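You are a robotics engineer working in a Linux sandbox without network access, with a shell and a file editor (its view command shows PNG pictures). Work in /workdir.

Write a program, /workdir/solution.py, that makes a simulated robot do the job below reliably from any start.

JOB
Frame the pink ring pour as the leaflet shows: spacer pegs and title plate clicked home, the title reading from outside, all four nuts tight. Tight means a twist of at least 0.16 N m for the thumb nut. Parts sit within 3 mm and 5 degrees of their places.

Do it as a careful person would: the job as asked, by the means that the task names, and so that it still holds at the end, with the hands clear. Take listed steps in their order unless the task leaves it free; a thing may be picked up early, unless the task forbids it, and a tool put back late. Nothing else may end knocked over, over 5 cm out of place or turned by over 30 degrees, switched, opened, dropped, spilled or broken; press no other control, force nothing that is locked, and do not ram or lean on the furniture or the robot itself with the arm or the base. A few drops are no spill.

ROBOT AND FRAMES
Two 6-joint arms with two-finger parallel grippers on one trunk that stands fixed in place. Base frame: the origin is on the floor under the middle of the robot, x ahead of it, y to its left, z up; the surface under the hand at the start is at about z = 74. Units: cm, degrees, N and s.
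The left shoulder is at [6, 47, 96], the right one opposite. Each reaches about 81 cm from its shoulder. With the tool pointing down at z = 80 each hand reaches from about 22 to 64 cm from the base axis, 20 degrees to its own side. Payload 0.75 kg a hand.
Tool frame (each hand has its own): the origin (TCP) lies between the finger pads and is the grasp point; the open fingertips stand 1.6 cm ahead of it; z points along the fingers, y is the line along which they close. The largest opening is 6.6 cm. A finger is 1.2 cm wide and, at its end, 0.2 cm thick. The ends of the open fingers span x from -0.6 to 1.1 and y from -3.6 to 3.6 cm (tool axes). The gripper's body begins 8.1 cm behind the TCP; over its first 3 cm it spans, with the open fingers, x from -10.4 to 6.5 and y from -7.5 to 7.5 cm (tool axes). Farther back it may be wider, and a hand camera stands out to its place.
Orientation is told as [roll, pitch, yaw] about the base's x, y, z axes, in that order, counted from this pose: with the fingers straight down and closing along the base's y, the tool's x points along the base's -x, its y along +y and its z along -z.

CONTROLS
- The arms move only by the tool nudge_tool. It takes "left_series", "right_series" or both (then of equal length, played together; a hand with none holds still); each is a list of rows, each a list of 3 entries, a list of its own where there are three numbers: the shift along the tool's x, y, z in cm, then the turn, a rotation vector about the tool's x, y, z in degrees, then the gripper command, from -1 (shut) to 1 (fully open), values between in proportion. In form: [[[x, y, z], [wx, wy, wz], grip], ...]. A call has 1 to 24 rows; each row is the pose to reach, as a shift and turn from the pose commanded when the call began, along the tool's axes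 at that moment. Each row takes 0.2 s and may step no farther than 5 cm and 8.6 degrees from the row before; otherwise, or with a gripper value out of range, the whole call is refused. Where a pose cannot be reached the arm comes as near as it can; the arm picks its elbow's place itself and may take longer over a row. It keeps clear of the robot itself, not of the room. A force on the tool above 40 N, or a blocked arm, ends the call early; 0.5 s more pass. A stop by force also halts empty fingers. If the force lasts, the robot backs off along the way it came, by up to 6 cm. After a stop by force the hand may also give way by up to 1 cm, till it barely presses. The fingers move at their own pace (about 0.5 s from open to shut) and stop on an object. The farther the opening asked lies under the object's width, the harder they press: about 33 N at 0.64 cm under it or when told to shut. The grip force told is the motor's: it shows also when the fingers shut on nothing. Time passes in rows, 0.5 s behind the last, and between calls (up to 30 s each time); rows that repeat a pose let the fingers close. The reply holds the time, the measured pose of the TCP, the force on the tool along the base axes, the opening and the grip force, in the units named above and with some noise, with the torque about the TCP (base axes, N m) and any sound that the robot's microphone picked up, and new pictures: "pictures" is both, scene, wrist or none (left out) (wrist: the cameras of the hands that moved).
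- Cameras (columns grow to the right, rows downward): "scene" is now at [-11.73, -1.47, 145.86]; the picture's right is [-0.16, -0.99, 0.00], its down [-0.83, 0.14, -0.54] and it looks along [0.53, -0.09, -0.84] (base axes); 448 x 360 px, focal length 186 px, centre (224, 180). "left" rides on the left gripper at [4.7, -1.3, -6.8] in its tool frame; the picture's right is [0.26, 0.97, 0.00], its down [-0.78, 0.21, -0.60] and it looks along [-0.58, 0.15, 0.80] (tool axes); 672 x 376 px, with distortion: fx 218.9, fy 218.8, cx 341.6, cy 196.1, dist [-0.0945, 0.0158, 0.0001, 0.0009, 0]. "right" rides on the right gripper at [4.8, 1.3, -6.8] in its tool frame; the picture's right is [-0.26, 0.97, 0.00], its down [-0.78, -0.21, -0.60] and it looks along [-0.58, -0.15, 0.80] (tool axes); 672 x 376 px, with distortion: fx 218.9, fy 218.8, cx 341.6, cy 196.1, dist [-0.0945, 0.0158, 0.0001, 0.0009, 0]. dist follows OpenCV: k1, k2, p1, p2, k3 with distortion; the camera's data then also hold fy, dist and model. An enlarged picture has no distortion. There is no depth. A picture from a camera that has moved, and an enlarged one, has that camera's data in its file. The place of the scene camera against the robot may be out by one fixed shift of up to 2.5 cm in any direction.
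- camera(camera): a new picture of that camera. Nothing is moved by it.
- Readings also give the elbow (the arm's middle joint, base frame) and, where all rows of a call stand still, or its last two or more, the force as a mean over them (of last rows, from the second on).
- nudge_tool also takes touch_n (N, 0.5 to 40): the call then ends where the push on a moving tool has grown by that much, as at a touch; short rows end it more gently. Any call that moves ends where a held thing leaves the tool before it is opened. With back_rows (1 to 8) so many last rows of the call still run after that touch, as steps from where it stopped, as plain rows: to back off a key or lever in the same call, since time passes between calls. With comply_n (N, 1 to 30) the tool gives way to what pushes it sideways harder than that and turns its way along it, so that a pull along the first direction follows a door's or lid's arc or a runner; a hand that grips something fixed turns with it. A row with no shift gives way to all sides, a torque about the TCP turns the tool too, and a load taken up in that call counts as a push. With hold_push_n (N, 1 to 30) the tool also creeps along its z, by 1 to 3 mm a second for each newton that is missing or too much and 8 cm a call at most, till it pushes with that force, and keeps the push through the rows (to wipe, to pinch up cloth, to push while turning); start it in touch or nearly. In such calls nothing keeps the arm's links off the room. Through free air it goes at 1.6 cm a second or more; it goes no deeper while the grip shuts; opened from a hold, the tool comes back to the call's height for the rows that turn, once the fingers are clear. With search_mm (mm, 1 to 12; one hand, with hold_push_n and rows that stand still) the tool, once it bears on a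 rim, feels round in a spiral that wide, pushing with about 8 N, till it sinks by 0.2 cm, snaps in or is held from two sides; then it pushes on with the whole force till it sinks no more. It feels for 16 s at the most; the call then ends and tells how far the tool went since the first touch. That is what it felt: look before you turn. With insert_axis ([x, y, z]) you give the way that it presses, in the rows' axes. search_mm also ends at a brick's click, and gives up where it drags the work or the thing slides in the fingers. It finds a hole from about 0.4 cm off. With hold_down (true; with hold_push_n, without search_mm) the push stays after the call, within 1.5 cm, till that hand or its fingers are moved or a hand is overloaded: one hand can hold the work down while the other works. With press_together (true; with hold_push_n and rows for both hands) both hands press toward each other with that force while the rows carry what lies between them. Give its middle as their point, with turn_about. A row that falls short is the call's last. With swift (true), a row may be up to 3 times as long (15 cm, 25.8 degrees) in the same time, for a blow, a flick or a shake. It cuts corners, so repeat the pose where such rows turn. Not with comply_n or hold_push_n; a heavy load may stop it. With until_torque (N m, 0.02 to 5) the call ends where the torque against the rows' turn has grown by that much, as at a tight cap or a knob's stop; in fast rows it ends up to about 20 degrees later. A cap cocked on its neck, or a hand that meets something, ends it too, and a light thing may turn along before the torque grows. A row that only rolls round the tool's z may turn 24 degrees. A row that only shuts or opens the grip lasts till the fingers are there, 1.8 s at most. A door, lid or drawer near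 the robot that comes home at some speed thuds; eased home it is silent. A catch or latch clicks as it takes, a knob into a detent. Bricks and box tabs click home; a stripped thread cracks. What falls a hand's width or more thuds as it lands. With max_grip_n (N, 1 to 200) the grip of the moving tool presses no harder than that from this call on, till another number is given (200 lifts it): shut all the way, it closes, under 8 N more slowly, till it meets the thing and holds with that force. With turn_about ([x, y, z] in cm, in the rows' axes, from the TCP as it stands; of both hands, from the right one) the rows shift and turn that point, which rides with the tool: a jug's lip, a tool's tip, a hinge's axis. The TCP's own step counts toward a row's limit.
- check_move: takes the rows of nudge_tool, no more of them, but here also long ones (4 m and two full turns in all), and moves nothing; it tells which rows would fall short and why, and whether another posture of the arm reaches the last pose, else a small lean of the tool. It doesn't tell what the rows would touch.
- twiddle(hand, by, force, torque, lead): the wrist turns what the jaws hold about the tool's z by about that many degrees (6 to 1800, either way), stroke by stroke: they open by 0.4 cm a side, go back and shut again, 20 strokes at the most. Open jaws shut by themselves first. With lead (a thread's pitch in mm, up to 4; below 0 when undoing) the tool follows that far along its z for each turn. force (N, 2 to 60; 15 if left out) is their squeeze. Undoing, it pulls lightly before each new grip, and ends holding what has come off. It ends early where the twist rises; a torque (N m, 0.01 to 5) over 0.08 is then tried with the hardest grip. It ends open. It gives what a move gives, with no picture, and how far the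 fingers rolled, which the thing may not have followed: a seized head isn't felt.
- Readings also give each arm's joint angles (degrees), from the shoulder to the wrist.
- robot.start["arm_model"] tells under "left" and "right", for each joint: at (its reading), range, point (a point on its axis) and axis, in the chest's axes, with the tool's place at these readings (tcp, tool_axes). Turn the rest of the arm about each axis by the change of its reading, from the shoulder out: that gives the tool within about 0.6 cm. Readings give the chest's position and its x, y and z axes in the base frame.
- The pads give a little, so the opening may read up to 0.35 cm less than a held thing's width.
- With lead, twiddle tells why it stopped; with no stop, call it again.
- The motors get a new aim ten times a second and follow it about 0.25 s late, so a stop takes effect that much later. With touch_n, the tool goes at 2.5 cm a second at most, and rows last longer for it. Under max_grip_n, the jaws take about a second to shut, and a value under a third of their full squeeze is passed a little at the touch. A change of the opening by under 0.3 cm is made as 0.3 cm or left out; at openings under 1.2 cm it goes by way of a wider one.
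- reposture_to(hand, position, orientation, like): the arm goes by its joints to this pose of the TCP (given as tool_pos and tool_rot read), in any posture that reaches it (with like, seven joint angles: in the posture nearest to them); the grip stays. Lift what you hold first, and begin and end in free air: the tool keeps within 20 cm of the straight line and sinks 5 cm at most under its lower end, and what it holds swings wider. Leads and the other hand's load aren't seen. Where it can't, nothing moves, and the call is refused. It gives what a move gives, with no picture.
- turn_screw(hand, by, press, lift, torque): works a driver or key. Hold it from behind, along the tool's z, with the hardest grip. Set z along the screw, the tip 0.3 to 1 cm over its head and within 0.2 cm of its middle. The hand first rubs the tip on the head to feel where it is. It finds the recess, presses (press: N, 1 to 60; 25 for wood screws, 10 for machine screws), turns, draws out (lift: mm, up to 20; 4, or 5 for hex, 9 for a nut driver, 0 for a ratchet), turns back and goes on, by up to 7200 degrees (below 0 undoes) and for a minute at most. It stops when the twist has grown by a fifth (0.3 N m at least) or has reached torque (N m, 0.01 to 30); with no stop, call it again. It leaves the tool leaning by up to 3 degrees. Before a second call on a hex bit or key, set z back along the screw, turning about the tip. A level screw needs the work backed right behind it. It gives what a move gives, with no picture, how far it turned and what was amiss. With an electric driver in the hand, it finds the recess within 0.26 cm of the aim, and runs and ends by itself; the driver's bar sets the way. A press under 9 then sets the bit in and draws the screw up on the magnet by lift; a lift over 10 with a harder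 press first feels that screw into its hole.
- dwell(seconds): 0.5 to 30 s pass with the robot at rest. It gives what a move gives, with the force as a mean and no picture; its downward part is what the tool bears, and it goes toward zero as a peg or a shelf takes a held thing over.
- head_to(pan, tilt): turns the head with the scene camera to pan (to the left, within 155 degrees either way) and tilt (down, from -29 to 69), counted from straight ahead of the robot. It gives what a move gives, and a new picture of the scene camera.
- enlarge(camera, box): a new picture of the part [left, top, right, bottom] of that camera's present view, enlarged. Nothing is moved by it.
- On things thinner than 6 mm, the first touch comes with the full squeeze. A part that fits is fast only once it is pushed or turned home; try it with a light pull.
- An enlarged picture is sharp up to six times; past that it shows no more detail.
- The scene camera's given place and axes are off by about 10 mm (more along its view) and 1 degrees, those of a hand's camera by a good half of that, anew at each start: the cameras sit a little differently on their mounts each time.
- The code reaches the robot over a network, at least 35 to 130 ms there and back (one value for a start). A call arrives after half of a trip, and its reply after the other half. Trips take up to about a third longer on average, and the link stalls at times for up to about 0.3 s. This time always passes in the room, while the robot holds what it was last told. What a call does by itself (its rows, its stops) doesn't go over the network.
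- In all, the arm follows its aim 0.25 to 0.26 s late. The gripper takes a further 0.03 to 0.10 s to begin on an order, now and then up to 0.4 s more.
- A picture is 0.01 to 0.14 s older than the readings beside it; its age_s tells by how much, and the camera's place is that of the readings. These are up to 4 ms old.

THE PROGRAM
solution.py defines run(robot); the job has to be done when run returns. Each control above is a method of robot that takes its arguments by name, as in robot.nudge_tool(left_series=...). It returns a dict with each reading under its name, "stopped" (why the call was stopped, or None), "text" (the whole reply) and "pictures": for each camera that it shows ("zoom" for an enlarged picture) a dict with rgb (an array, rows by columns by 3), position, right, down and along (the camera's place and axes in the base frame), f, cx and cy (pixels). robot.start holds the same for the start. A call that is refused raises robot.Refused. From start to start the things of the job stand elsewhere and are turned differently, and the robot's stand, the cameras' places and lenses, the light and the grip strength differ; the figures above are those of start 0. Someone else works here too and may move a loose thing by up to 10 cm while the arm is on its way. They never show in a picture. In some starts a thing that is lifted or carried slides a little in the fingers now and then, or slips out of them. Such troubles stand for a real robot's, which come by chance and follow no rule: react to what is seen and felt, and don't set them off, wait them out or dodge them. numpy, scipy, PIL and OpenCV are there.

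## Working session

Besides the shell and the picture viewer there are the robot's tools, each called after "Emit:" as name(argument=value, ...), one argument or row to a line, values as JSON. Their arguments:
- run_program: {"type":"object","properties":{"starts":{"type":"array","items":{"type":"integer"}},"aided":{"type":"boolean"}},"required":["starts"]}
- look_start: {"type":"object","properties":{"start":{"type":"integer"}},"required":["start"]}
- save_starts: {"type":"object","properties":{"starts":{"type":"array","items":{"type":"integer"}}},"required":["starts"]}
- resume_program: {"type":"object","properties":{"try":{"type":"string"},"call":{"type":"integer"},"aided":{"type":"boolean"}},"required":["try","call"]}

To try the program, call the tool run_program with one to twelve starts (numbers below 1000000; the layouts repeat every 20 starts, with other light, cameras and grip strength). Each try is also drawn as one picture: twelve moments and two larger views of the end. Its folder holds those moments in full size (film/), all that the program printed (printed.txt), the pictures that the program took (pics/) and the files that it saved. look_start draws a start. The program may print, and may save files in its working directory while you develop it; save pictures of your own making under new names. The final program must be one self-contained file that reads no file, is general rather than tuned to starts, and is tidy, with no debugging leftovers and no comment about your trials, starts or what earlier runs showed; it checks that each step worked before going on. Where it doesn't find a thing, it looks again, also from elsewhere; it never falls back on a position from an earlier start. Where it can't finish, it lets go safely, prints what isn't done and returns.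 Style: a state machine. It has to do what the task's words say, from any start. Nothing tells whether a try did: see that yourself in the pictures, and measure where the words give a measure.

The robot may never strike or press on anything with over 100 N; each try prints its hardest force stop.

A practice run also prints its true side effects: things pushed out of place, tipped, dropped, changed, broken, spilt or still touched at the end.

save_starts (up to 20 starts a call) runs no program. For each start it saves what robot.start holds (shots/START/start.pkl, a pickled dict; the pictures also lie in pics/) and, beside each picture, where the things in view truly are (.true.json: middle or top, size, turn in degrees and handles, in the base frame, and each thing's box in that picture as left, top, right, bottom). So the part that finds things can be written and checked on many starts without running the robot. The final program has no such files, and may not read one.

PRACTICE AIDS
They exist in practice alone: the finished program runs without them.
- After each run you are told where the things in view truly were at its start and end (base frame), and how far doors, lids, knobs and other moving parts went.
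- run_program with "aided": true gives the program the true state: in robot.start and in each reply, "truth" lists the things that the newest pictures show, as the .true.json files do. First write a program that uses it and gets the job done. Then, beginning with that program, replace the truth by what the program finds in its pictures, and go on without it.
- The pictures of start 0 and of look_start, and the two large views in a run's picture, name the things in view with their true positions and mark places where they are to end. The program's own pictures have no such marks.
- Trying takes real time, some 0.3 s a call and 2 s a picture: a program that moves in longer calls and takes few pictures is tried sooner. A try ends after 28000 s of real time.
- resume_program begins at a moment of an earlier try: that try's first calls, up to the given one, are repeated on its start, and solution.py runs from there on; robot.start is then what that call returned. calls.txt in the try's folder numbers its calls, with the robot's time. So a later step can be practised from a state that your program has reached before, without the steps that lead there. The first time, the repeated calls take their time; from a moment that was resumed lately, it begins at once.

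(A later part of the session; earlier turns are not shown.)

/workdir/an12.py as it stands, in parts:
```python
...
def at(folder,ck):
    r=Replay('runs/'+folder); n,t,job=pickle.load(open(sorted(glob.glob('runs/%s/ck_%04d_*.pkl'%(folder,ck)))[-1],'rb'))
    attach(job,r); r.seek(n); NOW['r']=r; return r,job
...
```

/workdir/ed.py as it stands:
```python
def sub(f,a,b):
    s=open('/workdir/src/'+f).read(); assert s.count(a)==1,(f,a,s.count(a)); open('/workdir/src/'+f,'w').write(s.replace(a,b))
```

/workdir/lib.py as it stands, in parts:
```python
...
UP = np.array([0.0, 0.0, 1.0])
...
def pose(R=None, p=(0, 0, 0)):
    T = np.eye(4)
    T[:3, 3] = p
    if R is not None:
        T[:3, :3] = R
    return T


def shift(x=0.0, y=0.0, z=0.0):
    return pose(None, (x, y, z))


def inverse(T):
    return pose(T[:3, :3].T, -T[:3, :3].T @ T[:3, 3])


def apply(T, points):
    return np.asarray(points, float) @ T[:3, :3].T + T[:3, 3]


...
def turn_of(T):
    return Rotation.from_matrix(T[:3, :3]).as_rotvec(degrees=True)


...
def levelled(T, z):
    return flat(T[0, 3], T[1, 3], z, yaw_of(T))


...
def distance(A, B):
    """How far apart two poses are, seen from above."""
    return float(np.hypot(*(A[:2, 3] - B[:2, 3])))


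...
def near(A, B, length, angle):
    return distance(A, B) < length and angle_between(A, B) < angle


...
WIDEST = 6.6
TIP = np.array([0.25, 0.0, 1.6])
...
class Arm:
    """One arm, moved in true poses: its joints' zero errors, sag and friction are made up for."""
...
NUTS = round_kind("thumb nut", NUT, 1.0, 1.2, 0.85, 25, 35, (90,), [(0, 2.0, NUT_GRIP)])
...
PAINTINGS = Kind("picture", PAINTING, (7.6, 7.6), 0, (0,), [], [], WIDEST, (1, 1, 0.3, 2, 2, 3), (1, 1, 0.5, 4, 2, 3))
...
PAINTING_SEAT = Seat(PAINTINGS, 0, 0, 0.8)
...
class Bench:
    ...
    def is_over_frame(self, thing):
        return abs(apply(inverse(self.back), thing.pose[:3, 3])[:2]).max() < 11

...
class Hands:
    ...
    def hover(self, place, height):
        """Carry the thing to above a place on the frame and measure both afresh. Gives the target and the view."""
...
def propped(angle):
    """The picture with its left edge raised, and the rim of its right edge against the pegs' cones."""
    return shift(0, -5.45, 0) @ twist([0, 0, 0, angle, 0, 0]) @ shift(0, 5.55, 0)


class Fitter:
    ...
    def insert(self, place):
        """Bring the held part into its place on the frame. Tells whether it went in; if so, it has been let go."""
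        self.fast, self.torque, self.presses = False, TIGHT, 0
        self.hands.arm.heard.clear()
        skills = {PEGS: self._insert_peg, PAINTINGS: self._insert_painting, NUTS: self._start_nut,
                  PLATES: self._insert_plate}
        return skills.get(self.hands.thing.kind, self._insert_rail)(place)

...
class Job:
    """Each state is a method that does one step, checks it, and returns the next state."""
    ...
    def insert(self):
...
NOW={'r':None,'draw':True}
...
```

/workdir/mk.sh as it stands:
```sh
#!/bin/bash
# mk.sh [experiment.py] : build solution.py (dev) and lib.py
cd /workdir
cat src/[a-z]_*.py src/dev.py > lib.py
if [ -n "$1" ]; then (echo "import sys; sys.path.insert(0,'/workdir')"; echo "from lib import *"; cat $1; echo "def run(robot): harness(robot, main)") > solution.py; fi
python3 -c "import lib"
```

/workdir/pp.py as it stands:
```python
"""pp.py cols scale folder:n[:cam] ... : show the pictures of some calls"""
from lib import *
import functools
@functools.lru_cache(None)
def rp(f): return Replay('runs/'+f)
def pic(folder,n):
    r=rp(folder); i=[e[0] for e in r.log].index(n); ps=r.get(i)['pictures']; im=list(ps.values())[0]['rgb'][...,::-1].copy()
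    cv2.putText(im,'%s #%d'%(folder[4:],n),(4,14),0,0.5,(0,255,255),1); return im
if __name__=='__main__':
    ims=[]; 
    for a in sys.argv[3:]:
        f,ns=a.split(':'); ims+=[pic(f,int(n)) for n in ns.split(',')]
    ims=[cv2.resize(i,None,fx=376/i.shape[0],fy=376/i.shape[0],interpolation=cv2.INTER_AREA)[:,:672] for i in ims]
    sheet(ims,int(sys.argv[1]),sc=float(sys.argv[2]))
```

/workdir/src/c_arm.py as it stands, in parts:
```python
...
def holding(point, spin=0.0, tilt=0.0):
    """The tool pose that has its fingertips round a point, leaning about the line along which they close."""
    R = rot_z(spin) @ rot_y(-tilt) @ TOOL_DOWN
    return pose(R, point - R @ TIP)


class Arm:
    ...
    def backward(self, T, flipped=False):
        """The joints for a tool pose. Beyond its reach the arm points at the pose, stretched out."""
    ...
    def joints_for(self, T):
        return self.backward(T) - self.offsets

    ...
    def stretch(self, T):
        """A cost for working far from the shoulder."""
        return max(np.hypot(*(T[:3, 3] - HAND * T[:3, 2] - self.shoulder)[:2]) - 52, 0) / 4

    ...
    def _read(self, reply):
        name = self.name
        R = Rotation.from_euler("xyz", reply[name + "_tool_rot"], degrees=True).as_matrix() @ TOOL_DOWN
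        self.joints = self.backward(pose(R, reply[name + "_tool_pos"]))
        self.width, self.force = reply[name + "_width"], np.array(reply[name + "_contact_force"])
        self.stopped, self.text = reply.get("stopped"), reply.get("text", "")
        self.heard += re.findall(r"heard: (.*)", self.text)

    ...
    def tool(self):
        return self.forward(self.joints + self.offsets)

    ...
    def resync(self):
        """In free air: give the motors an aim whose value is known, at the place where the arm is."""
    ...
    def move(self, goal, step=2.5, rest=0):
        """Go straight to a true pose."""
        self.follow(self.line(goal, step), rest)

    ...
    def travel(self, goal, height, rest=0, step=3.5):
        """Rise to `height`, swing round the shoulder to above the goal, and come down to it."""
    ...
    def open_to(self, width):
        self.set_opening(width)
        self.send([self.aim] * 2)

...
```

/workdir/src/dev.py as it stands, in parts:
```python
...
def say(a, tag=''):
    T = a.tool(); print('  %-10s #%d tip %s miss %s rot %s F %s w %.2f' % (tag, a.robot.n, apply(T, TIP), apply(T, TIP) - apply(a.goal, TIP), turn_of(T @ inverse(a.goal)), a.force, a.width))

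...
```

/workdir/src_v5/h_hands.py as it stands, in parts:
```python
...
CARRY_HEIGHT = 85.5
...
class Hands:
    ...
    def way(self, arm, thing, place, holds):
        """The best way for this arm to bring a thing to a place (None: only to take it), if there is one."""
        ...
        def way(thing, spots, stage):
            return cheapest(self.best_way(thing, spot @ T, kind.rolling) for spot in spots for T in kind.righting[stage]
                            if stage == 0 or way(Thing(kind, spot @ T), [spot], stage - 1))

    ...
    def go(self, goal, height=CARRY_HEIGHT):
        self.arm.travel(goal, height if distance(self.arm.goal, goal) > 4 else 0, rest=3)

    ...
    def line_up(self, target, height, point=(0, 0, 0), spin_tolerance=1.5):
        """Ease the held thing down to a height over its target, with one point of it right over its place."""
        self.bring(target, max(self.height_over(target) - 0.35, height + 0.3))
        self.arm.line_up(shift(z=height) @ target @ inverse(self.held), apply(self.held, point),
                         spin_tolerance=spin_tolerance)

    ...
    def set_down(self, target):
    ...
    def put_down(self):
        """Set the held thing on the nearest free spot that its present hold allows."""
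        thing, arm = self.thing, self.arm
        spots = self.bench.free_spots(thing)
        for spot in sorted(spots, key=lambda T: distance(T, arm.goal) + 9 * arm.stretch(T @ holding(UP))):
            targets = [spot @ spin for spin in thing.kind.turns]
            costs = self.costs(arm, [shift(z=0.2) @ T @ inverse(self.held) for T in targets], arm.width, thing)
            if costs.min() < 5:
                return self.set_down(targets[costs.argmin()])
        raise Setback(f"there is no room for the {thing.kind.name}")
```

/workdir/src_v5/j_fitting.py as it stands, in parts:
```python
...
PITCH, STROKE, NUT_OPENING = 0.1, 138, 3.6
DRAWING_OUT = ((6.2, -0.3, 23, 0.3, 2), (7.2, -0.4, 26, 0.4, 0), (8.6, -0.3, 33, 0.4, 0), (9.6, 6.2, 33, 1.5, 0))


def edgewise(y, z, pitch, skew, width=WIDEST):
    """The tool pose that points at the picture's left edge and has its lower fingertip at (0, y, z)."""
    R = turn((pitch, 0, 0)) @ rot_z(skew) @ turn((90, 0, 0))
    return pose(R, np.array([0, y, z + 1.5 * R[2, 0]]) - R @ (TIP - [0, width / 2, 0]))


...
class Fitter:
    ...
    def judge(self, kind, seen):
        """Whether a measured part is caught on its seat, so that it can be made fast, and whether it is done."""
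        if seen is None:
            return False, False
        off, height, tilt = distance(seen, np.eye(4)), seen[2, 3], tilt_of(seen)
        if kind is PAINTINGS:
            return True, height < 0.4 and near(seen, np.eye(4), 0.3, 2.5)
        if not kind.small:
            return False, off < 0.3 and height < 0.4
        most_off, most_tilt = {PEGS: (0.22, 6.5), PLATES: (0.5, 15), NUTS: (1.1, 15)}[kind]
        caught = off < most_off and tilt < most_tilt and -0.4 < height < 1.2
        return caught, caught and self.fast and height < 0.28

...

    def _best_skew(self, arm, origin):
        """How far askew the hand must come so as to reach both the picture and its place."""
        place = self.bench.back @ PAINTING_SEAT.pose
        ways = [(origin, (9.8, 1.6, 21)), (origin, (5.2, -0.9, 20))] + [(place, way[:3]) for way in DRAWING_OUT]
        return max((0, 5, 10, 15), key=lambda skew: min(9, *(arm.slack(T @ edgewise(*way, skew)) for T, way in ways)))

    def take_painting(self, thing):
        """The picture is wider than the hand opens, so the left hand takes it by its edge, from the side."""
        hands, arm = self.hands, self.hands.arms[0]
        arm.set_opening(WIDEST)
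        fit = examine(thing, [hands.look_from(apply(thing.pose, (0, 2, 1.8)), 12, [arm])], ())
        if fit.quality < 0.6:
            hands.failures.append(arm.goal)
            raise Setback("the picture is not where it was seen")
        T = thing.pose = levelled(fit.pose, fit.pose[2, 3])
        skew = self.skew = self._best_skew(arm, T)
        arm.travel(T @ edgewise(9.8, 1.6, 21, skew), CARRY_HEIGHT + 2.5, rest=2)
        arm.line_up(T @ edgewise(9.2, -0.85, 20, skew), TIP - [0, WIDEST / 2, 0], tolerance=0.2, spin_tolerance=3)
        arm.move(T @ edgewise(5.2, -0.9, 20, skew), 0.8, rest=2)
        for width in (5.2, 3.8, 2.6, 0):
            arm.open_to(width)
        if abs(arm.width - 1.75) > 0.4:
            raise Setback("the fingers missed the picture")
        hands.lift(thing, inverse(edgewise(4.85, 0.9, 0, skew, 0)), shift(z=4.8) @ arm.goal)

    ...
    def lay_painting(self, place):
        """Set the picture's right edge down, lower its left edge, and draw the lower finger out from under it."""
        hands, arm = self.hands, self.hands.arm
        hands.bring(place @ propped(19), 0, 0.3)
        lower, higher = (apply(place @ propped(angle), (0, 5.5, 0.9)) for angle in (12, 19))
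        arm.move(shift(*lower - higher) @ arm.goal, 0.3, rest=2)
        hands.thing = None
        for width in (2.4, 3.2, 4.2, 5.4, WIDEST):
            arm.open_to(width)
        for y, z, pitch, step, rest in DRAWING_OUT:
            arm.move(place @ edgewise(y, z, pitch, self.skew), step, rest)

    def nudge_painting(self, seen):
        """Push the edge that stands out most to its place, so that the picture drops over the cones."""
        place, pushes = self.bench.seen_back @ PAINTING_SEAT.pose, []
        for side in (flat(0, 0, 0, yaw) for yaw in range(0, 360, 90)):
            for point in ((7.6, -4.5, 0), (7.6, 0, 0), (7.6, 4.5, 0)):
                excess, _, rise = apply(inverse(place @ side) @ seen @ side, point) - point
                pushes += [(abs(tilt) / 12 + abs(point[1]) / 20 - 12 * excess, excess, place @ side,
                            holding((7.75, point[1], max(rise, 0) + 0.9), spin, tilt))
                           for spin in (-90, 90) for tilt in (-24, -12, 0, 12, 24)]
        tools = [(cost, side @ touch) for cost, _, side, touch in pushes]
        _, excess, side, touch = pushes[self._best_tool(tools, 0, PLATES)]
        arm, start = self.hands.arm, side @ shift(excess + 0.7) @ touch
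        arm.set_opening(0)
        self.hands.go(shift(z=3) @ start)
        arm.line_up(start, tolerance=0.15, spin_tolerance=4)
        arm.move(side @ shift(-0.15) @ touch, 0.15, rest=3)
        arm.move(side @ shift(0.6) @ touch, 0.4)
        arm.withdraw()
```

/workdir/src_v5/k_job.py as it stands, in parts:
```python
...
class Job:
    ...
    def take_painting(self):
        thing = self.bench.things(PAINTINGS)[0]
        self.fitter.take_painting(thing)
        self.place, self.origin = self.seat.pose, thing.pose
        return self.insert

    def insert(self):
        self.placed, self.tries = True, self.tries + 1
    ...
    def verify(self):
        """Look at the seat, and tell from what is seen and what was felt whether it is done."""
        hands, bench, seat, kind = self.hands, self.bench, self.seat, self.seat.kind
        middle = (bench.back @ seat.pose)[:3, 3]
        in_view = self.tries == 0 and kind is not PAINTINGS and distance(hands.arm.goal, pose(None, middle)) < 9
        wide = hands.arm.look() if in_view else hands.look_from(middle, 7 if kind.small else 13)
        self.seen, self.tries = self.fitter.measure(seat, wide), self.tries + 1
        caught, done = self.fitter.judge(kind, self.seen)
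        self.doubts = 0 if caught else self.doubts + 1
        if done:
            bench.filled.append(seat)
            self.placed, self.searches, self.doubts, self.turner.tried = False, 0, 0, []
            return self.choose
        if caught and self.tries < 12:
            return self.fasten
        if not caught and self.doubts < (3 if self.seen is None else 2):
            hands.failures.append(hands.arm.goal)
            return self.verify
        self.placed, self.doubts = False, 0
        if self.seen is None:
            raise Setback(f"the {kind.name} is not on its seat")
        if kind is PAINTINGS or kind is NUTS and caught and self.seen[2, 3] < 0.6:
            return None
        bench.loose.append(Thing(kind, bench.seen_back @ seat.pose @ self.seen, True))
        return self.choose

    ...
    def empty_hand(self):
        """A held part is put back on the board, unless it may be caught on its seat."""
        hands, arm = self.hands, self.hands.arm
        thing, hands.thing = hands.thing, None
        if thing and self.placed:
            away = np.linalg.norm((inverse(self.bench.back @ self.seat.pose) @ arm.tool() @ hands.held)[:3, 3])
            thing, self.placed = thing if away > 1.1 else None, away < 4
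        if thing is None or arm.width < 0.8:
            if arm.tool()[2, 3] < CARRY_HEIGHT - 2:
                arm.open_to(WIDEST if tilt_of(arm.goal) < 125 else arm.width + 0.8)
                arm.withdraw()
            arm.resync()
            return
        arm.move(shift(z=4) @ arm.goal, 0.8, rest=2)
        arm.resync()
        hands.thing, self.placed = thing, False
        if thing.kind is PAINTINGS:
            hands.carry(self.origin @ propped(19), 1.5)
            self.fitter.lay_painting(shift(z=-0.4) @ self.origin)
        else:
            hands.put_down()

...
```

```bash
cd /workdir; cat > an41.py <<'E'
from an12 import *
import re
for d in sys.argv[1:]:
    L=open('runs/'+d+'/out.txt').read().split('\n')
    i=next(k for k,l in enumerate(L) if l.startswith('== ') and l.endswith('take_painting'))
    ck=int(next(l for l in L[i:] if l.endswith(' insert')).split()[1][1:]); n0=int(next(l for l in L[i:] if 'lineup' in l).split('#')[1].split()[0])
    r,job=at(d,ck); a=job.arms[0]; NOW['draw']=False
    with open(os.devnull,'w') as f:
        import contextlib
        with contextlib.redirect_stdout(f): target,_=job.hands.hover(job.place@propped(19),4.4)
    place=target@inverse(propped(19)); held=job.hands.held; print(d,'grip in painting',apply(inverse(held),TIP))
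    for n,name,k,e in r.log:
        if n0<=n<=n0+11 and 'left_width' in e:
            a._read(e); T=inverse(place)@a.tool(); Q=T@held
            print('  ',n,'tip',apply(T,TIP),'low',apply(T,TIP-[0,a.width/2,0]),'pivot',apply(Q,(0,-5.55,0)),'edge',apply(Q,(0,-7.6,0))[1:],'rot',turn_of(Q),'F',a.force,'T',np.array(e['left_torque']),'w',a.width)
E
python3 an41.py 048_start46 048_start44 036_start45 036_start23
```

```text
048_start46 grip in painting [0.03 5.33 0.84]
   268 tip [0.02 4.64 5.41] low [-0.01  4.93  4.59] pivot [-0.07 -5.41  1.15] edge [-7.35  0.5 ] rot [18.58  0.8  -0.1 ] F [-4.6  2.7  1.6] T [0.11 0.11 0.09] w 1.73
   269 tip [0.01 4.5  4.76] low [-0.    4.78  3.94] pivot [-0.11 -5.56  0.54] edge [-7.51 -0.1 ] rot [18.34  0.48 -0.39] F [-5.3  4.   3.7] T [ 0.05 -0.04  0.02] w 1.73
   270 tip [0.06 4.61 4.26] low [0.06 4.88 3.43] pivot [-0.01 -5.53  0.22] edge [-7.48 -0.39] rot [17.29 -0.3  -0.28] F [ 1.2 -1.1  3.2] T [-0.2   0.02 -0.02] w 1.73
   271 tip [0.03 4.61 4.2 ] low [0.03 4.99 3.05] pivot [-0.04 -5.52  0.14] edge [-7.47 -0.47] rot [17.44 -0.48 -0.35] F [-0.6  0.6 -0.2] T [-0.08 -0.05 -0.02] w 2.43
   272 tip [0.02 4.61 4.22] low [0.01 5.12 2.69] pivot [-0.06 -5.52  0.17] edge [-7.47 -0.45] rot [17.42 -0.39 -0.36] F [-0.6  0.1 -0.1] T [ 0.08 -0.06  0.05] w 3.24
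   273 tip [-0.01  4.59  4.24] low [-0.02  5.26  2.22] pivot [-0.11 -5.55  0.2 ] edge [-7.5  -0.41] rot [17.32 -0.43 -0.47] F [-0.3 -0.5 -0.3] T [ 0.1  -0.02  0.08] w 4.25
   274 tip [-0.03  4.58  4.22] low [-0.04  5.44  1.64] pivot [-0.13 -5.55  0.17] edge [-7.5  -0.45] rot [17.42 -0.4  -0.46] F [-2.4  0.6  1.1] T [ 0.11 -0.01  0.1 ] w 5.45
   275 tip [0.12 4.62 4.27] low [0.08 5.65 1.13] pivot [ 0.07 -5.53  0.26] edge [-7.49 -0.34] rot [17.14 -0.11 -0.12] F [ 0.3 -0.7  0.7] T [-0.08  0.04 -0.01] w 6.61
   276 tip [-0.13  4.84  3.14] low [-0.14  6.08  0.08] pivot [-0.4  -4.99 -1.59] edge [-6.9  -2.34] rot [21.28 -0.29 -1.4 ] F [-1.2  0.4 -3.2] T [-0.05 -0.05 -0.06] w 6.61
   277 tip [-0.05  5.57  2.94] low [-0.06  6.99 -0.05] pivot [-0.29 -3.99 -2.32] edge [-5.85 -3.16] rot [24.38 -0.31 -1.23] F [ 6.  -5.1 -5.4] T [-0.05 -0.03 -0.04] w 6.61
   278 tip [0.02 6.69 2.94] low [0.01 8.45 0.14] pivot [-0.22 -2.17 -3.42] edge [-3.92 -4.48] rot [31.22 -0.13 -1.23] F [ 5.6 -4.9 -4.4] T [-0.04  0.02 -0.04] w 6.61
   279 tip [-0.2   7.53  9.35] low [-0.2   9.29  6.55] pivot [-0.46 -1.32  2.97] edge [-3.07  1.9 ] rot [31.36 -0.29 -1.43] F [ 5.4 -4.8 -3.9] T [ 0.   -0.03  0.04] w 6.61
048_start44 grip in painting [0.04 4.77 0.92]
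   255 tip [0.02 3.94 5.35] low [0.02 4.24 4.53] pivot [-0.01 -5.52  1.13] edge [-7.46  0.46] rot [18.95 -0.04  0.01] F [-3.1  3.1  1.2] T [ 0.05  0.03 -0.07] w 1.74
   256 tip [-0.09  3.9   4.28] low [-0.09  4.2   3.46] pivot [-0.12 -5.55  0.06] edge [-7.49 -0.61] rot [18.95 -0.01  0.06] F [-6.5  5.1  3.4] T [0.02 0.02 0.03] w 1.74
   257 tip [-0.06  3.97  4.  ] low [-0.06  4.26  3.18] pivot [-0.14 -5.57 -0.03] edge [-7.52 -0.66] rot [17.81 -0.33 -0.3 ] F [ 1.4 -0.5  3.4] T [-0.26  0.   -0.01] w 1.74
   258 tip [0.03 4.29 3.21] low [0.03 4.7  2.06] pivot [-0.01 -5.2  -0.92] edge [-7.15 -1.57] rot [18.43  0.09 -0.05] F [0.4 0.7 2. ] T [-0.12  0.07 -0.01] w 2.43
   259 tip [0.07 4.37 3.08] low [0.07 4.91 1.55] pivot [ 0.07 -5.11 -1.1 ] edge [-7.05 -1.75] rot [18.69 -0.11  0.18] F [ 2.7 -2.1  0.4] T [-0.05  0.03 -0.03] w 3.24
   260 tip [0.03 4.39 3.02] low [0.03 5.12 1.01] pivot [ 0.01 -5.07 -1.2 ] edge [-7.01 -1.87] rot [18.94 -0.28  0.02] F [-0.3 -0.1  0.5] T [-0.11  0.06  0.  ] w 4.26
   261 tip [0.05 4.41 3.  ] low [0.04 5.33 0.43] pivot [ 0.04 -5.06 -1.2 ] edge [-7.   -1.86] rot [18.82 -0.2   0.1 ] F [ 1.5 -1.1  0.7] T [-0.02  0.   -0.11] w 5.46
   262 tip [0.04 4.42 3.01] low [ 0.03  5.52 -0.09] pivot [ 0.   -5.06 -1.17] edge [-7.   -1.83] rot [18.7  -0.14 -0.02] F [-0.9 -0.3  1.3] T [0.04 0.05 0.17] w 6.57
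   263 tip [-0.03  4.81  2.82] low [-0.03  6.1  -0.21] pivot [-0.13 -4.41 -1.9 ] edge [-6.31 -2.67] rot [22.   -0.34 -0.44] F [ 5.9 -5.9 -6.1] T [-0.07 -0.06 -0.08] w 6.57
   264 tip [-0.06  5.61  2.72] low [-0.06  7.02 -0.23] pivot [-0.12 -3.39 -2.42] edge [-5.25 -3.27] rot [24.64 -0.27 -0.25] F [ 7.  -5.9 -4.8] T [-0.08 -0.05 -0.03] w 6.54
   265 tip [0.09 6.71 2.77] low [0.1  8.47 0.01] pivot [ 0.02 -1.59 -3.42] edge [-3.34 -4.5 ] rot [31.59 -0.39 -0.35] F [ 5.3 -5.1 -5. ] T [-0.05  0.02 -0.09] w 6.54
   266 tip [-0.1   7.57  9.25] low [-0.07  9.33  6.49] pivot [-0.15 -0.73  3.07] edge [-2.48  1.99] rot [31.56 -0.64 -0.35] F [ 5.4 -4.6 -4.1] T [ 0.   -0.1   0.07] w 6.54
036_start45 grip in painting [0.08 4.8  0.92]
   320 tip [0.1  4.11 5.6 ] low [0.09 4.4  4.79] pivot [-0.03 -5.39  1.39] edge [-7.33  0.73] rot [18.83  0.69 -0.12] F [ 0.4 -0.9 -1.1] T [ 0.21 -0.1   0.  ] w 1.72
   321 tip [0.12 4.04 4.55] low [0.1  4.32 3.74] pivot [-0.02 -5.48  0.38] edge [-7.43 -0.27] rot [18.55  0.93 -0.09] F [-6.2  2.1  2.9] T [0.05 0.07 0.12] w 1.72
   322 tip [0.1  4.09 3.96] low [0.09 4.37 3.13] pivot [-0.08 -5.48 -0.1 ] edge [-7.43 -0.72] rot [17.87  0.41 -0.47] F [-4.5  2.   5.2] T [-0.32 -0.04  0.  ] w 1.74
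   323 tip [0.26 4.47 3.4 ] low [0.24 4.87 2.25] pivot [ 0.11 -5.07 -0.72] edge [-7.02 -1.36] rot [18.27  0.64 -0.21] F [-3.4  1.6  0.9] T [-0.1   0.01 -0.03] w 2.44
   324 tip [0.34 4.49 3.34] low [0.31 5.03 1.8 ] pivot [ 0.22 -5.04 -0.81] edge [-6.98 -1.46] rot [18.46  0.67 -0.01] F [ 0.4 -0.5  0.7] T [-0.05  0.02 -0.02] w 3.26
   325 tip [0.26 4.48 3.33] low [0.23 5.16 1.37] pivot [ 0.12 -5.06 -0.79] edge [-7.01 -1.43] rot [18.27  0.76 -0.13] F [-4.5  0.5  2.2] T [0.03 0.03 0.13] w 4.16
   326 tip [0.3  4.51 3.25] low [0.27 5.4  0.72] pivot [ 0.21 -5.02 -0.9 ] edge [-6.96 -1.55] rot [18.46  0.68  0.08] F [ 2.9 -1.2 -0.3] T [-0.01  0.02 -0.08] w 5.36
   327 tip [0.25 4.5  3.29] low [0.2  5.59 0.19] pivot [ 0.11 -5.03 -0.84] edge [-6.98 -1.49] rot [18.37  0.76 -0.13] F [-3.4  0.7  1.2] T [ 0.04 -0.01  0.09] w 6.58
   328 tip [0.18 5.08 2.8 ] low [ 0.12  6.33 -0.24] pivot [ 0.18 -4.22 -1.86] edge [-6.12 -2.61] rot [21.52  0.76  0.69] F [ 7.2 -2.5 -6.4] T [-0.09 -0.05 -0.06] w 6.58
   329 tip [0.   5.77 2.69] low [-0.05  7.18 -0.27] pivot [-0.05 -3.26 -2.44] edge [-5.13 -3.29] rot [24.48  0.79  0.41] F [ 6.4 -2.2 -4.9] T [-0.12 -0.02 -0.03] w 6.56
   330 tip [0.15 6.98 2.6 ] low [ 0.08  8.73 -0.17] pivot [ 0.12 -1.38 -3.57] edge [-3.13 -4.63] rot [31.32  0.94  0.66] F [ 6.9 -1.7 -5.5] T [-0.07 -0.04 -0.07] w 6.56
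   331 tip [-0.09  7.79  9.  ] low [-0.14  9.57  6.24] pivot [-0.17 -0.53  2.78] edge [-2.27  1.7 ] rot [31.71  0.64  0.25] F [ 6.5 -2.4 -2.7] T [ 0.03 -0.08  0.06] w 6.56
036_start23 grip in painting [0.25 5.2  0.81]
   242 tip [0.26 4.45 5.52] low [0.25 4.75 4.7 ] pivot [ 0.02 -5.45  1.25] edge [-7.38  0.59] rot [19.01 -0.02  0.04] F [-4.   1.8  2.3] T [0.21 0.01 0.06] w 1.74
   243 tip [0.21 4.34 4.31] low [0.19 4.64 3.49] pivot [-0.04 -5.56  0.05] edge [-7.5  -0.62] rot [18.96  0.05  0.08] F [-4.1  3.4  3.3] T [ 0.13 -0.01  0.02] w 1.74
   244 tip [0.22 4.43 3.92] low [0.21 4.71 3.1 ] pivot [-0.05 -5.56 -0.12] edge [-7.51 -0.74] rot [17.69 -0.17 -0.1 ] F [-2.9  1.7  5.6] T [-0.37 -0.02 -0.08] w 1.74
   245 tip [0.34 4.77 3.3 ] low [0.32 5.18 2.15] pivot [ 0.09 -5.16 -0.88] edge [-7.11 -1.53] rot [18.5  -0.09 -0.02] F [-1.8  1.7  2.2] T [-0.11  0.02 -0.03] w 2.45
   246 tip [0.31 4.85 3.  ] low [0.29 5.39 1.47] pivot [ 0.04 -5.07 -1.21] edge [-7.01 -1.87] rot [18.71 -0.1  -0.11] F [-3.7  2.   3.1] T [ 0.06 -0.08  0.11] w 3.25
   247 tip [0.32 4.86 2.99] low [0.28 5.57 0.99] pivot [ 0.04 -5.05 -1.24] edge [-7.  -1.9] rot [18.79  0.01 -0.14] F [-2.5  1.3  1.2] T [-0.05 -0.03 -0.08] w 4.25
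   248 tip [0.36 4.87 3.02] low [0.31 5.76 0.49] pivot [ 0.11 -5.05 -1.21] edge [-6.99 -1.87] rot [18.8   0.05  0.06] F [-0.2  0.4  1.3] T [-0.05  0.05 -0.1 ] w 5.36
   249 tip [0.34 4.87 2.99] low [ 0.29  5.97 -0.1 ] pivot [ 0.09 -5.04 -1.24] edge [-6.98 -1.9 ] rot [18.81 -0.07 -0.02] F [-2.1  0.8  1.9] T [0.01 0.02 0.09] w 6.57
   250 tip [0.22 4.96 2.82] low [ 0.23  6.23 -0.2 ] pivot [-0.08 -4.69 -1.97] edge [-6.59 -2.74] rot [22.04 -1.01 -0.54] F [ 0.3 -0.9 -5. ] T [-0.1  -0.05 -0.04] w 6.57
   251 tip [0.08 5.56 2.67] low [ 0.08  6.99 -0.29] pivot [-0.29 -3.83 -2.61] edge [-5.69 -3.48] rot [24.98 -0.88 -0.94] F [ 4.4 -3.8 -4.8] T [-0.07 -0.07 -0.02] w 6.57
   252 tip [0.23 6.78 2.53] low [ 0.22  8.55 -0.24] pivot [-0.11 -1.93 -3.81] edge [-3.67 -4.89] rot [31.71 -0.77 -0.77] F [ 4.2 -2.2 -4.7] T [-0.06 -0.02 -0.04] w 6.57
   253 tip [0.16 7.6  9.18] low [0.17 9.37 6.42] pivot [-0.18 -1.09  2.81] edge [-2.83  1.72] rot [31.92 -1.01 -0.84] F [ 4.9 -5.  -3.9] T [ 0.03 -0.04  0.06] w 6.57
```

```bash
cd /workdir; cat > an42.py <<'E'
from an12 import *
d,ck=sys.argv[1],int(sys.argv[2])
r,job=at(d,ck); a=job.arms[0]; NOW['draw']=False
send=Arm.send
def s2(self,aims):
    send(self,aims); print(r.n,'q',self.joints,'aim-q',self.backward(self.aim)-self.joints,'goal-q',self.joints_for(self.goal)-self.joints,'trim',self.trim[[0,3,4,5]],'play',self.play.round(1)[:5])
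Arm.send=s2
job.insert()
E
python3 an42.py 048_start46 254 | tail -15; grep -A12 "take_painting" runs/048_start44/out.txt | grep insert;  python3 an42.py 048_start44 $(grep -A12 "take_painting" runs/048_start44/out.txt | grep insert | sed 's/== #//; s/ .*//') | tail -14
```

```text
267 q [ 37.2   53.    79.23 116.96  37.3  129.62] aim-q [ 0.26 -0.68 -1.07  0.15  0.53  0.1 ] goal-q [ 0.18 -0.03 -0.08  0.17 -0.47 -0.87] trim [-0.12 -0.16  0.76  0.87] play [ 1.  1. -1. -1.  1.]
268 q [ 37.22  53.    79.19 116.95  37.27 129.65] aim-q [ 0.25 -0.68 -1.04  0.46  0.52 -0.58] goal-q [ 0.16 -0.03 -0.04  0.19 -0.45 -0.91] trim [-0.12 -0.02  0.72  0.58] play [ 1.  1. -1.  1.  1.]
  lineup 1.07 #268 tip [51.67 -2.88 82.1 ] miss [-0.02  0.07  0.01] rot [-0.42  0.8   0.03] F [-4.6  2.7  1.6] w 1.73
269 q [ 37.23  54.2   78.46 117.56  37.87 128.63] aim-q [ 0.24 -0.44 -0.82  0.94  0.34 -0.94] goal-q [ 0.15  0.22  0.17  0.67 -0.63 -1.26] trim [-0.12 -0.02  0.72  0.58] play [ 1.  1. -1.  1.  1.]
    bring #269 h 0.00 -> 0.42 F [-5.3  4.   3.7]
270 q [ 37.03  55.25  78.54 120.05  39.33 125.56] aim-q [-0.42 -0.14 -0.12 -0.24 -0.1   0.08] goal-q [-0.09  0.53  0.33 -0.5  -1.07 -0.24] trim [-0.12 -0.02  0.72  0.58] play [-1.   1.   0.6  1.   1. ]
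271 q [ 37.05  55.26  78.56 119.98  39.28 125.38] aim-q [-0.44 -0.15 -0.14 -0.17 -0.05  0.26] goal-q [-0.11  0.52  0.31 -0.44 -1.02 -0.06] trim [-0.12 -0.02  0.72  0.58] play [-1.   1.   0.6  1.   1. ]
272 q [ 37.05  55.23  78.58 119.92  39.3  125.53] aim-q [-0.44 -0.12 -0.16 -0.12 -0.06  0.12] goal-q [-0.1   0.55  0.29 -0.38 -1.03 -0.21] trim [-0.12 -0.02  0.72  0.58] play [-1.   1.   0.6  1.   1. ]
273 q [ 37.05  55.26  78.56 119.92  39.45 125.49] aim-q [-0.43 -0.15 -0.14 -0.11 -0.21  0.15] goal-q [-0.1   0.51  0.3  -0.37 -1.19 -0.17] trim [-0.12 -0.02  0.72  0.58] play [-1.   1.   0.6  1.   1. ]
274 q [ 37.08  55.22  78.59 119.85  39.34 125.56] aim-q [-0.47 -0.11 -0.17 -0.04 -0.11  0.08] goal-q [-0.14  0.55  0.28 -0.31 -1.08 -0.24] trim [-0.12 -0.02  0.72  0.58] play [-1.   1.   0.6  1.   1. ]
275 q [ 37.02  55.28  78.52 120.29  39.34 125.62] aim-q [-0.41 -0.17 -0.1  -0.48 -0.1   0.03] goal-q [-0.08  0.49  0.35 -0.75 -1.07 -0.3 ] trim [-0.12 -0.02  0.72  0.58] play [-1.   1.   0.6  1.   1. ]
276 q [ 37.05  55.28  77.8  114.09  36.71 129.39] aim-q [-0.   -2.05 -1.06 -0.06 -0.07  0.48] goal-q [ 0.08  0.06 -0.08 -0.17 -0.88 -0.21] trim [-0.12 -0.02  0.72  0.58] play [ 0.2 -1.  -1.  -1.  -1. ]
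277 q [ 36.8   53.91  78.77 110.14  34.38 131.92] aim-q [-0.36 -2.18 -0.11 -0.19  0.24  0.51] goal-q [-0.03 -0.09  0.21 -0.29 -0.56 -0.18] trim [-0.12 -0.02  0.72  0.58] play [-1. -1.  1. -1. -1.]
278 q [ 36.83  51.15  79.31  97.42  29.41 142.22] aim-q [ 0.08 -2.11 -0.16 -0.46  0.06  0.7 ] goal-q [ 0.14 -0.03  0.17 -0.56 -0.73  0.01] trim [-0.12 -0.02  0.72  0.58] play [ 0.3 -1.   1.  -1.  -1. ]
279 q [ 36.22  42.32  82.27  86.53  29.88 154.03] aim-q [-0.47 -2.06 -0.29 -0.82  0.41  1.18] goal-q [-0.13 -0.06  0.07 -0.93 -0.52  0.49] trim [-0.12 -0.02  0.72  0.58] play [-1. -1.  1. -1.  1.]
== #241 378s insert
255 q [ 39.8   56.67  70.84 115.2   34.65 137.52] aim-q [ 0.14 -0.87 -0.87  0.4   0.13 -0.13] goal-q [-0.07 -0.2   0.15 -0.24  0.01  0.23] trim [ 0.    0.33  0.04 -0.26] play [ 1.  1. -1.  1. -1.]
  lineup 1.12 #255 tip [51.22 -7.01 82.03] miss [-0.02 -0.07 -0.1 ] rot [-0.05 -0.04  0.01] F [-3.1  3.1  1.2] w 1.74
256 q [ 39.92  57.99  70.53 116.75  34.94 135.8 ] aim-q [ 0.02 -0.56 -1.2   0.2   0.4  -0.2 ] goal-q [-0.19  0.12 -0.19 -0.44  0.11  0.32] trim [ 0.    0.33  0.04 -0.26] play [ 1.  1. -1.  1.  1.]
    bring #256 h 0.00 -> 0.05 F [-6.5  5.1  3.4]
257 q [ 39.61  58.83  70.36 118.33  36.51 133.99] aim-q [-0.49 -0.18  0.01  0.28 -0.22 -0.72] goal-q [-0.28  0.51  0.35 -0.35 -0.52 -0.2 ] trim [ 0.    0.33  0.04 -0.26] play [-1.  1.  1.  1.  1.]
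258 q [ 39.41  59.38  70.44 118.31  36.29 133.89] aim-q [-0.28 -0.73 -0.08  0.3   0.   -0.62] goal-q [-0.07 -0.04  0.27 -0.33 -0.29 -0.1 ] trim [ 0.    0.33  0.04 -0.26] play [-1.  1.  1.  1.  1.]
259 q [ 39.43  59.37  70.62 118.65  36.01 133.31] aim-q [-0.31 -0.72 -0.26 -0.03  0.28 -0.04] goal-q [-0.1  -0.04  0.09 -0.66 -0.01  0.48] trim [ 0.    0.33  0.04 -0.26] play [-1.  1.  1.  1.  1.]
260 q [ 39.42  59.36  70.63 118.25  35.97 133.38] aim-q [-0.29 -0.71 -0.27  0.37  0.32 -0.11] goal-q [-0.08 -0.02  0.08 -0.26  0.03  0.41] trim [ 0.    0.33  0.04 -0.26] play [-1.  1.  1.  1.  1.]
261 q [ 39.4   59.41  70.67 118.51  36.04 133.25] aim-q [-0.27 -0.75 -0.3   0.11  0.25  0.02] goal-q [-0.06 -0.07  0.05 -0.52 -0.05  0.54] trim [ 0.    0.33  0.04 -0.26] play [-1.  1.  1.  1.  1.]
262 q [ 39.35  59.44  70.64 118.44  36.24 133.35] aim-q [-0.22 -0.79 -0.28  0.18  0.04 -0.08] goal-q [-0.01 -0.1   0.07 -0.45 -0.25  0.44] trim [ 0.    0.33  0.04 -0.26] play [-1.  1.  1.  1.  1.]
263 q [ 39.3   58.25  71.05 113.02  33.96 137.09] aim-q [-0.26 -2.35 -0.05  0.63  0.04 -0.23] goal-q [-0.05 -0.23  0.3   0.16 -0.09 -0.08] trim [ 0.    0.33  0.04 -0.26] play [-1. -1.  1. -1. -1.]
264 q [ 39.05  56.66  72.69 109.54  32.25 139.34] aim-q [-0.34 -2.31 -0.26 -0.44 -0.05  0.55] goal-q [-0.13 -0.2   0.08 -0.9  -0.17  0.7 ] trim [ 0.    0.33  0.04 -0.26] play [-1. -1.  1. -1. -1.]
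265 q [ 39.04  54.04  73.    94.25  27.95 151.87] aim-q [ 0.1  -2.28 -0.09 -0.25 -0.18  0.54] goal-q [ 0.06 -0.19  0.26 -0.71 -0.28  0.68] trim [ 0.    0.33  0.04 -0.26] play [ 0.2 -1.   1.  -1.  -1. ]
266 q [ 38.45  45.17  76.56  83.94  28.72 162.93] aim-q [-0.4  -2.12 -0.43 -1.05  0.32  1.45] goal-q [-0.19 -0.09 -0.06 -1.53  0.07  1.6 ] trim [ 0.    0.33  0.04 -0.26] play [-1. -1.  1. -1.  1.]
```

```bash
cd /workdir; python3 - <<'E'
from ed import sub
sub('j_fitting.py','''DRAWING_OUT = ((6.2, -0.3, 23, 0.3, 2), (7.2, -0.4, 26, 0.4, 0), (8.6, -0.3, 33, 0.4, 0), (9.6, 6.2, 33, 1.5, 0))
''','''
# The hand's ways under the picture's edge and out again, as arguments of `edgewise`; the last has step and rest too.
UNDER_ON_BARS = ((9.8, 1.6, 21), (9.2, -0.85, 20), (5.2, -0.9, 20))
UNDER_ON_FRAME = ((9.4, 2.2, 33), (8.9, -0.35, 33), (7.2, -0.45, 26), (5.2, -0.35, 22))
DRAWING_OUT = ((6.2, -0.3, 23, 0.3, 2), (7.2, -0.4, 26, 0.4, 0), (8.6, -0.3, 33, 0.4, 0), (9.6, 6.2, 33, 1.5, 0))
''')
sub('j_fitting.py','''    def _best_skew(self, arm, origin):
        """How far askew the hand must come so as to reach both the picture and its place."""
        place = self.bench.back @ PAINTING_SEAT.pose
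        ways = [(origin, (9.8, 1.6, 21)), (origin, (5.2, -0.9, 20))] + [(place, way[:3]) for way in DRAWING_OUT]
''','''    def _best_skew(self, arm, origin, path):
        """How far askew the hand must come so as to reach both the picture and its place."""
        place = self.bench.back @ PAINTING_SEAT.pose
        ways = [(origin, way) for way in path] + [(place, way[:3]) for way in DRAWING_OUT]
''')
sub('j_fitting.py','''        T = thing.pose = levelled(fit.pose, fit.pose[2, 3])
        skew = self.skew = self._best_skew(arm, T)
        arm.travel(T @ edgewise(9.8, 1.6, 21, skew), CARRY_HEIGHT + 2.5, rest=2)
        arm.line_up(T @ edgewise(9.2, -0.85, 20, skew), TIP - [0, WIDEST / 2, 0], tolerance=0.2, spin_tolerance=3)
        arm.move(T @ edgewise(5.2, -0.9, 20, skew), 0.8, rest=2)
        for width in (5.2, 3.8, 2.6, 0):
''','''        path, foot = UNDER_ON_BARS, fit.pose
        if self.bench.is_over_frame(thing):
            path, foot = UNDER_ON_FRAME, self.bench.seen_back @ PAINTING_SEAT.pose
        T = thing.pose = levelled(fit.pose, foot[2, 3])
        skew = self.skew = self._best_skew(arm, T, path)
        above, beside, *under = (T @ edgewise(*way, skew) for way in path)
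        arm.travel(above, CARRY_HEIGHT + 2.5, rest=2)
        arm.line_up(beside, TIP - [0, WIDEST / 2, 0], tolerance=0.2, spin_tolerance=3)
        for goal in under:
            arm.move(goal, 0.8, rest=2)
        for width in (5.2, 3.8, 2.6, 0):
''')
sub('j_fitting.py','''        arm.move(shift(*lower - higher) @ arm.goal, 0.3, rest=2)
        hands.thing = None
        for width in (2.4, 3.2, 4.2, 5.4, WIDEST):
            arm.open_to(width)
''','''        lowered = shift(*lower - higher) @ arm.goal
        arm.move(lowered, 0.3, rest=2)
        hands.thing = None
        for width in (2.4, 3.2, 4.2, 5.4, WIDEST):
            arm.open_to(width)
            if arm.tool()[2, 3] > lowered[2, 3] + 0.55:
                arm.move(shift(z=-0.3) @ arm.goal, rest=2)
''')
sub('j_fitting.py','''        """Push the edge that stands out most to its place, so that the picture drops over the cones."""''','''        """Push the edge that stands out most to its place, and upward, so that the picture drops over the cones."""''')
sub('j_fitting.py','''        arm.move(side @ shift(-0.15) @ touch, 0.15, rest=3)
        arm.move(side @ shift(0.6) @ touch, 0.4)
''','''        arm.move(side @ shift(excess) @ touch, 0.15)
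        arm.move(side @ shift(-0.15, 0, 0.6) @ touch, 0.15, rest=3)
        arm.move(side @ shift(0.6, 0, 0.6) @ touch, 0.4)
''')
sub('k_job.py','''        self.fitter.take_painting(thing)
        self.place, self.origin = self.seat.pose, thing.pose
''','''        self.fitter.take_painting(thing)
        self.place = self.seat.pose
        if not self.bench.is_over_frame(thing):
            self.origin = thing.pose
''')
sub('k_job.py','''        if caught and self.tries < 12:''','''        if caught and self.tries < (3 if kind is PAINTINGS else 12):''')
sub('k_job.py','''        if kind is PAINTINGS or kind is NUTS and caught and self.seen[2, 3] < 0.6:''','''        if kind is NUTS and caught and self.seen[2, 3] < 0.6:''')
sub('h_hands.py','''        for spot in sorted(spots, key=lambda T: distance(T, arm.goal) + 9 * arm.stretch(T @ holding(UP))):
            targets = [spot @ spin for spin in thing.kind.turns]
            costs = self.costs(arm, [shift(z=0.2) @ T @ inverse(self.held) for T in targets], arm.width, thing)
            if costs.min() < 5:
                return self.set_down(targets[costs.argmin()])
''','''        spots.sort(key=lambda T: distance(T, arm.goal) + 9 * arm.stretch(T @ holding(UP)))
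        for height, most in ((0, 5), (0.6, 9), (1.3, np.inf)):
            for spot in spots:
                targets = [shift(z=height) @ spot @ spin for spin in thing.kind.turns]
                costs = self.costs(arm, [shift(z=0.2) @ T @ inverse(self.held) for T in targets], arm.width, thing)
                if costs.min() < most:
                    return self.set_down(targets[costs.argmin()])
''')
sub('h_hands.py','''        """Set the held thing on the nearest free spot that its present hold allows."""''','''        """Set the held thing on the nearest free spot that its present hold allows, at worst from a little above."""''')
sub('k_job.py','''        arm.move(shift(z=4) @ arm.goal, 0.8, rest=2)
        arm.resync()
''','''        if arm.tool()[2, 3] < CARRY_HEIGHT:
            arm.move(shift(z=4) @ arm.goal, 0.8, rest=2)
        arm.resync()
''')
E
cat > x2.py <<'E'
def main(r):
    NOW['from']='048'
    go(r, stop=lambda job, name: job.setbacks > 3 or PAINTING_SEAT in job.bench.filled or r.t > 800)
E
./mk.sh x2.py
```

```text
(no output)
```

Emit:
resume_program(
  try="048_start46",
  call=284,
)

```text
start 46: the program ran to its end; ended at 440 s after 0 calls; force stops 0; side effects: none; picture: runs/049_start46/film.png
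truly, at the start (base frame, cm): frame back middle [51.3, -8.1, 77.0], turned -90.0 degrees; pink ring pour middle [54.2, 15.4, 77.9], turned -90.0 degrees; drilled rail middle [46.1, -35.4, 76.0], turned -179.0 degrees; plain rail middle [48.4, -24.1, 76.0], turned 176.0 degrees; plain rail middle [53.2, -29.7, 76.0], turned 180.0 degrees; plain rail middle [53.2, -40.9, 76.0], turned 180.0 degrees; spacer peg middle [38.6, 20.1, 75.8], turned 8.0 degrees; spacer peg middle [34.3, 15.7, 75.9], turned -158.0 degrees; spacer peg middle [41.2, 7.6, 76.4], turned 90.0 degrees; thumb nut middle [37.7, -13.8, 75.2], turned -165.0 degrees; thumb nut middle [50.4, -49.6, 74.6], turned -160.0 degrees; thumb nut middle [35.4, -19.0, 75.2], turned -155.0 degrees; thumb nut middle [45.6, -49.6, 74.6], turned -136.0 degrees; title plate middle [33.8, 0.0, 75.1], turned 97.0 degrees; framing work board middle [49.5, -8.1, 75.5], turned -90.0 degrees
truly, at the end (base frame, cm): frame back middle [51.6, -7.8, 77.0], turned -90.0 degrees; pink ring pour middle [51.7, -8.7, 78.0], turned -90.0 degrees; drilled rail middle [46.2, -35.4, 76.0], turned -179.0 degrees; plain rail middle [48.4, -24.1, 76.0], turned 176.0 degrees; plain rail middle [53.2, -29.7, 76.0], turned 180.0 degrees; plain rail middle [53.2, -40.9, 76.0], turned 180.0 degrees; spacer peg middle [55.9, -12.0, 76.3], turned 49.0 degrees; spacer peg middle [47.4, -3.5, 76.3], turned 144.0 degrees; spacer peg middle [47.4, -12.0, 76.4], turned 34.0 degrees; thumb nut middle [37.7, -13.8, 75.2], turned -165.0 degrees; thumb nut middle [35.4, -18.9, 75.2], turned -155.0 degrees; title plate middle [33.8, 0.1, 75.1], turned 97.0 degrees; framing work board middle [49.5, -8.1, 75.5], turned -90.0 degrees; leaflet middle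 [79.1, -0.2, 87.3], turned -86.0 degrees
CRASH tbacks > 3 or PAINTING_SEAT in job.bench.filled or r.t > 800)
    ~~^^^^^^^^^^^^^^^^^^^^^^^^^^^^^^^^^^^^^^^^^^^^^^^^^^^^^^^^^^^^^^^^^^^^^^^^^^^^^^^^^^^^^^^^^^^^^^
  File "/workdir/lib.py", line 2562, in go
    assert job, 'no checkpoint at %s'%t
           ^^^
AssertionError: no checkpoint at 439.6
```

```bash
cd /workdir; ls runs/049_start46 runs/049_start46/pics | head -30; grep -n "peg" runs/048_start46/out.txt | grep measured; sed -i "s/NOW\['from'\]='048'/NOW['from']='048'; NOW['ck']=284/" x2.py; ./mk.sh x2.py
```

```text
runs/049_start46:
calls.txt
film
film.png
log.pkl
out.txt
pics
printed.txt
solution.py

runs/049_start46/pics:
325_zoom.json
325_zoom.png
25:  measured #86 spacer peg [ 0.06 -0.02  0.04  0.    0.2 ] fast True
44:  measured #115 spacer peg [-0.03  0.02  0.17 -0.01  1.37] fast True
74:  measured #178 spacer peg [-0.07 -0.03  0.1  -0.02  2.21] fast True
103:  measured #239 spacer peg [-0.05 -0.02  0.07 -0.    0.43] fast True
```

Emit:
resume_program(
  try="048_start46",
  call=284,
)

```text
start 46: the program ran to its end; ended at 459 s after 13 calls; force stops 0; side effects: none; picture: runs/050_start46/film.png
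truly, at the start (base frame, cm): frame back middle [51.3, -8.1, 77.0], turned -90.0 degrees; pink ring pour middle [54.2, 15.4, 77.9], turned -90.0 degrees; drilled rail middle [46.1, -35.4, 76.0], turned -179.0 degrees; plain rail middle [48.4, -24.1, 76.0], turned 176.0 degrees; plain rail middle [53.2, -29.7, 76.0], turned 180.0 degrees; plain rail middle [53.2, -40.9, 76.0], turned 180.0 degrees; spacer peg middle [38.6, 20.1, 75.8], turned 8.0 degrees; spacer peg middle [34.3, 15.7, 75.9], turned -158.0 degrees; spacer peg middle [41.2, 7.6, 76.4], turned 90.0 degrees; thumb nut middle [37.7, -13.8, 75.2], turned -165.0 degrees; thumb nut middle [50.4, -49.6, 74.6], turned -160.0 degrees; thumb nut middle [35.4, -19.0, 75.2], turned -155.0 degrees; thumb nut middle [45.6, -49.6, 74.6], turned -136.0 degrees; title plate middle [33.8, 0.0, 75.1], turned 97.0 degrees; framing work board middle [49.5, -8.1, 75.5], turned -90.0 degrees
truly, at the end (base frame, cm): frame back middle [51.6, -7.8, 77.0], turned -90.0 degrees; pink ring pour middle [51.7, -7.6, 77.5], turned -90.0 degrees; drilled rail middle [46.2, -35.4, 76.0], turned -179.0 degrees; plain rail middle [48.4, -24.1, 76.0], turned 176.0 degrees; plain rail middle [53.2, -29.7, 76.0], turned 180.0 degrees; plain rail middle [53.2, -40.9, 76.0], turned 180.0 degrees; thumb nut middle [37.7, -13.8, 75.2], turned -165.0 degrees; thumb nut middle [35.4, -18.9, 75.2], turned -155.0 degrees; title plate middle [33.8, 0.1, 75.1], turned 97.0 degrees; framing work board middle [49.5, -8.1, 75.5], turned -90.0 degrees; leaflet middle [79.1, -0.2, 87.3], turned -86.0 degrees
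END steps 28 setbacks 0 t 459 filled 5
```

```bash
cd /workdir; cat runs/050_start46/out.txt | cut -c1-200; python3 pp.py 2 1 050_start46:296,297 2>&1 | tail -1
```

```text
resumed from /workdir/runs/048_start46/ck_0284_fasten.pkl
== #284 440s fasten
== #294 456s verify
  watch #297 True [51.62 -7.61 75.88  0.05  0.  ] 0.1s
  locate #297 [51.62 -7.57 75.88  0.01  0.09] d [ 0.    0.05 -0.   -0.09 -0.02 -0.03]
  examine picture #297 q 0.99 [51.67 -7.45 76.76 -0.35  0.68] (was [51.62 -7.56 76.68  0.01  0.09]) 0.1s
  measured #297 picture [ 0.05  0.11  0.08 -0.37  0.59] fast False
== #297 459s choose
stopped
END steps 28 setbacks 0 t 459 filled 5
```

```bash
cd /workdir; python3 - <<'E'
from ed import sub
sub('j_fitting.py','''height < 0.4 and near(seen, np.eye(4), 0.3, 2.5)''','''height < 0.35 and near(seen, np.eye(4), 0.22, 2.5)''')
E
cat > x3.py <<'E'
def main(r):
    NOW['from']='048'; NOW['ck']=284
    first=[1]
    f=Job.fasten
    def fasten(job):
        if first:
            first.pop(); job.tries=3; return job.verify
        return f(job)
    Job.fasten=fasten
    o=Arm.call
    def call(a,control,**k):
        res=o(a,control,**k)
        if a.name=='left' and a.tool()[2,3]<84: say(a,'')
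        return res
    Arm.call=call
    go(r, stop=lambda job, name: job.setbacks > 3 or PAINTING_SEAT in job.bench.filled or r.t > 800)
E
./mk.sh x3.py
```

```text
(no output)
```

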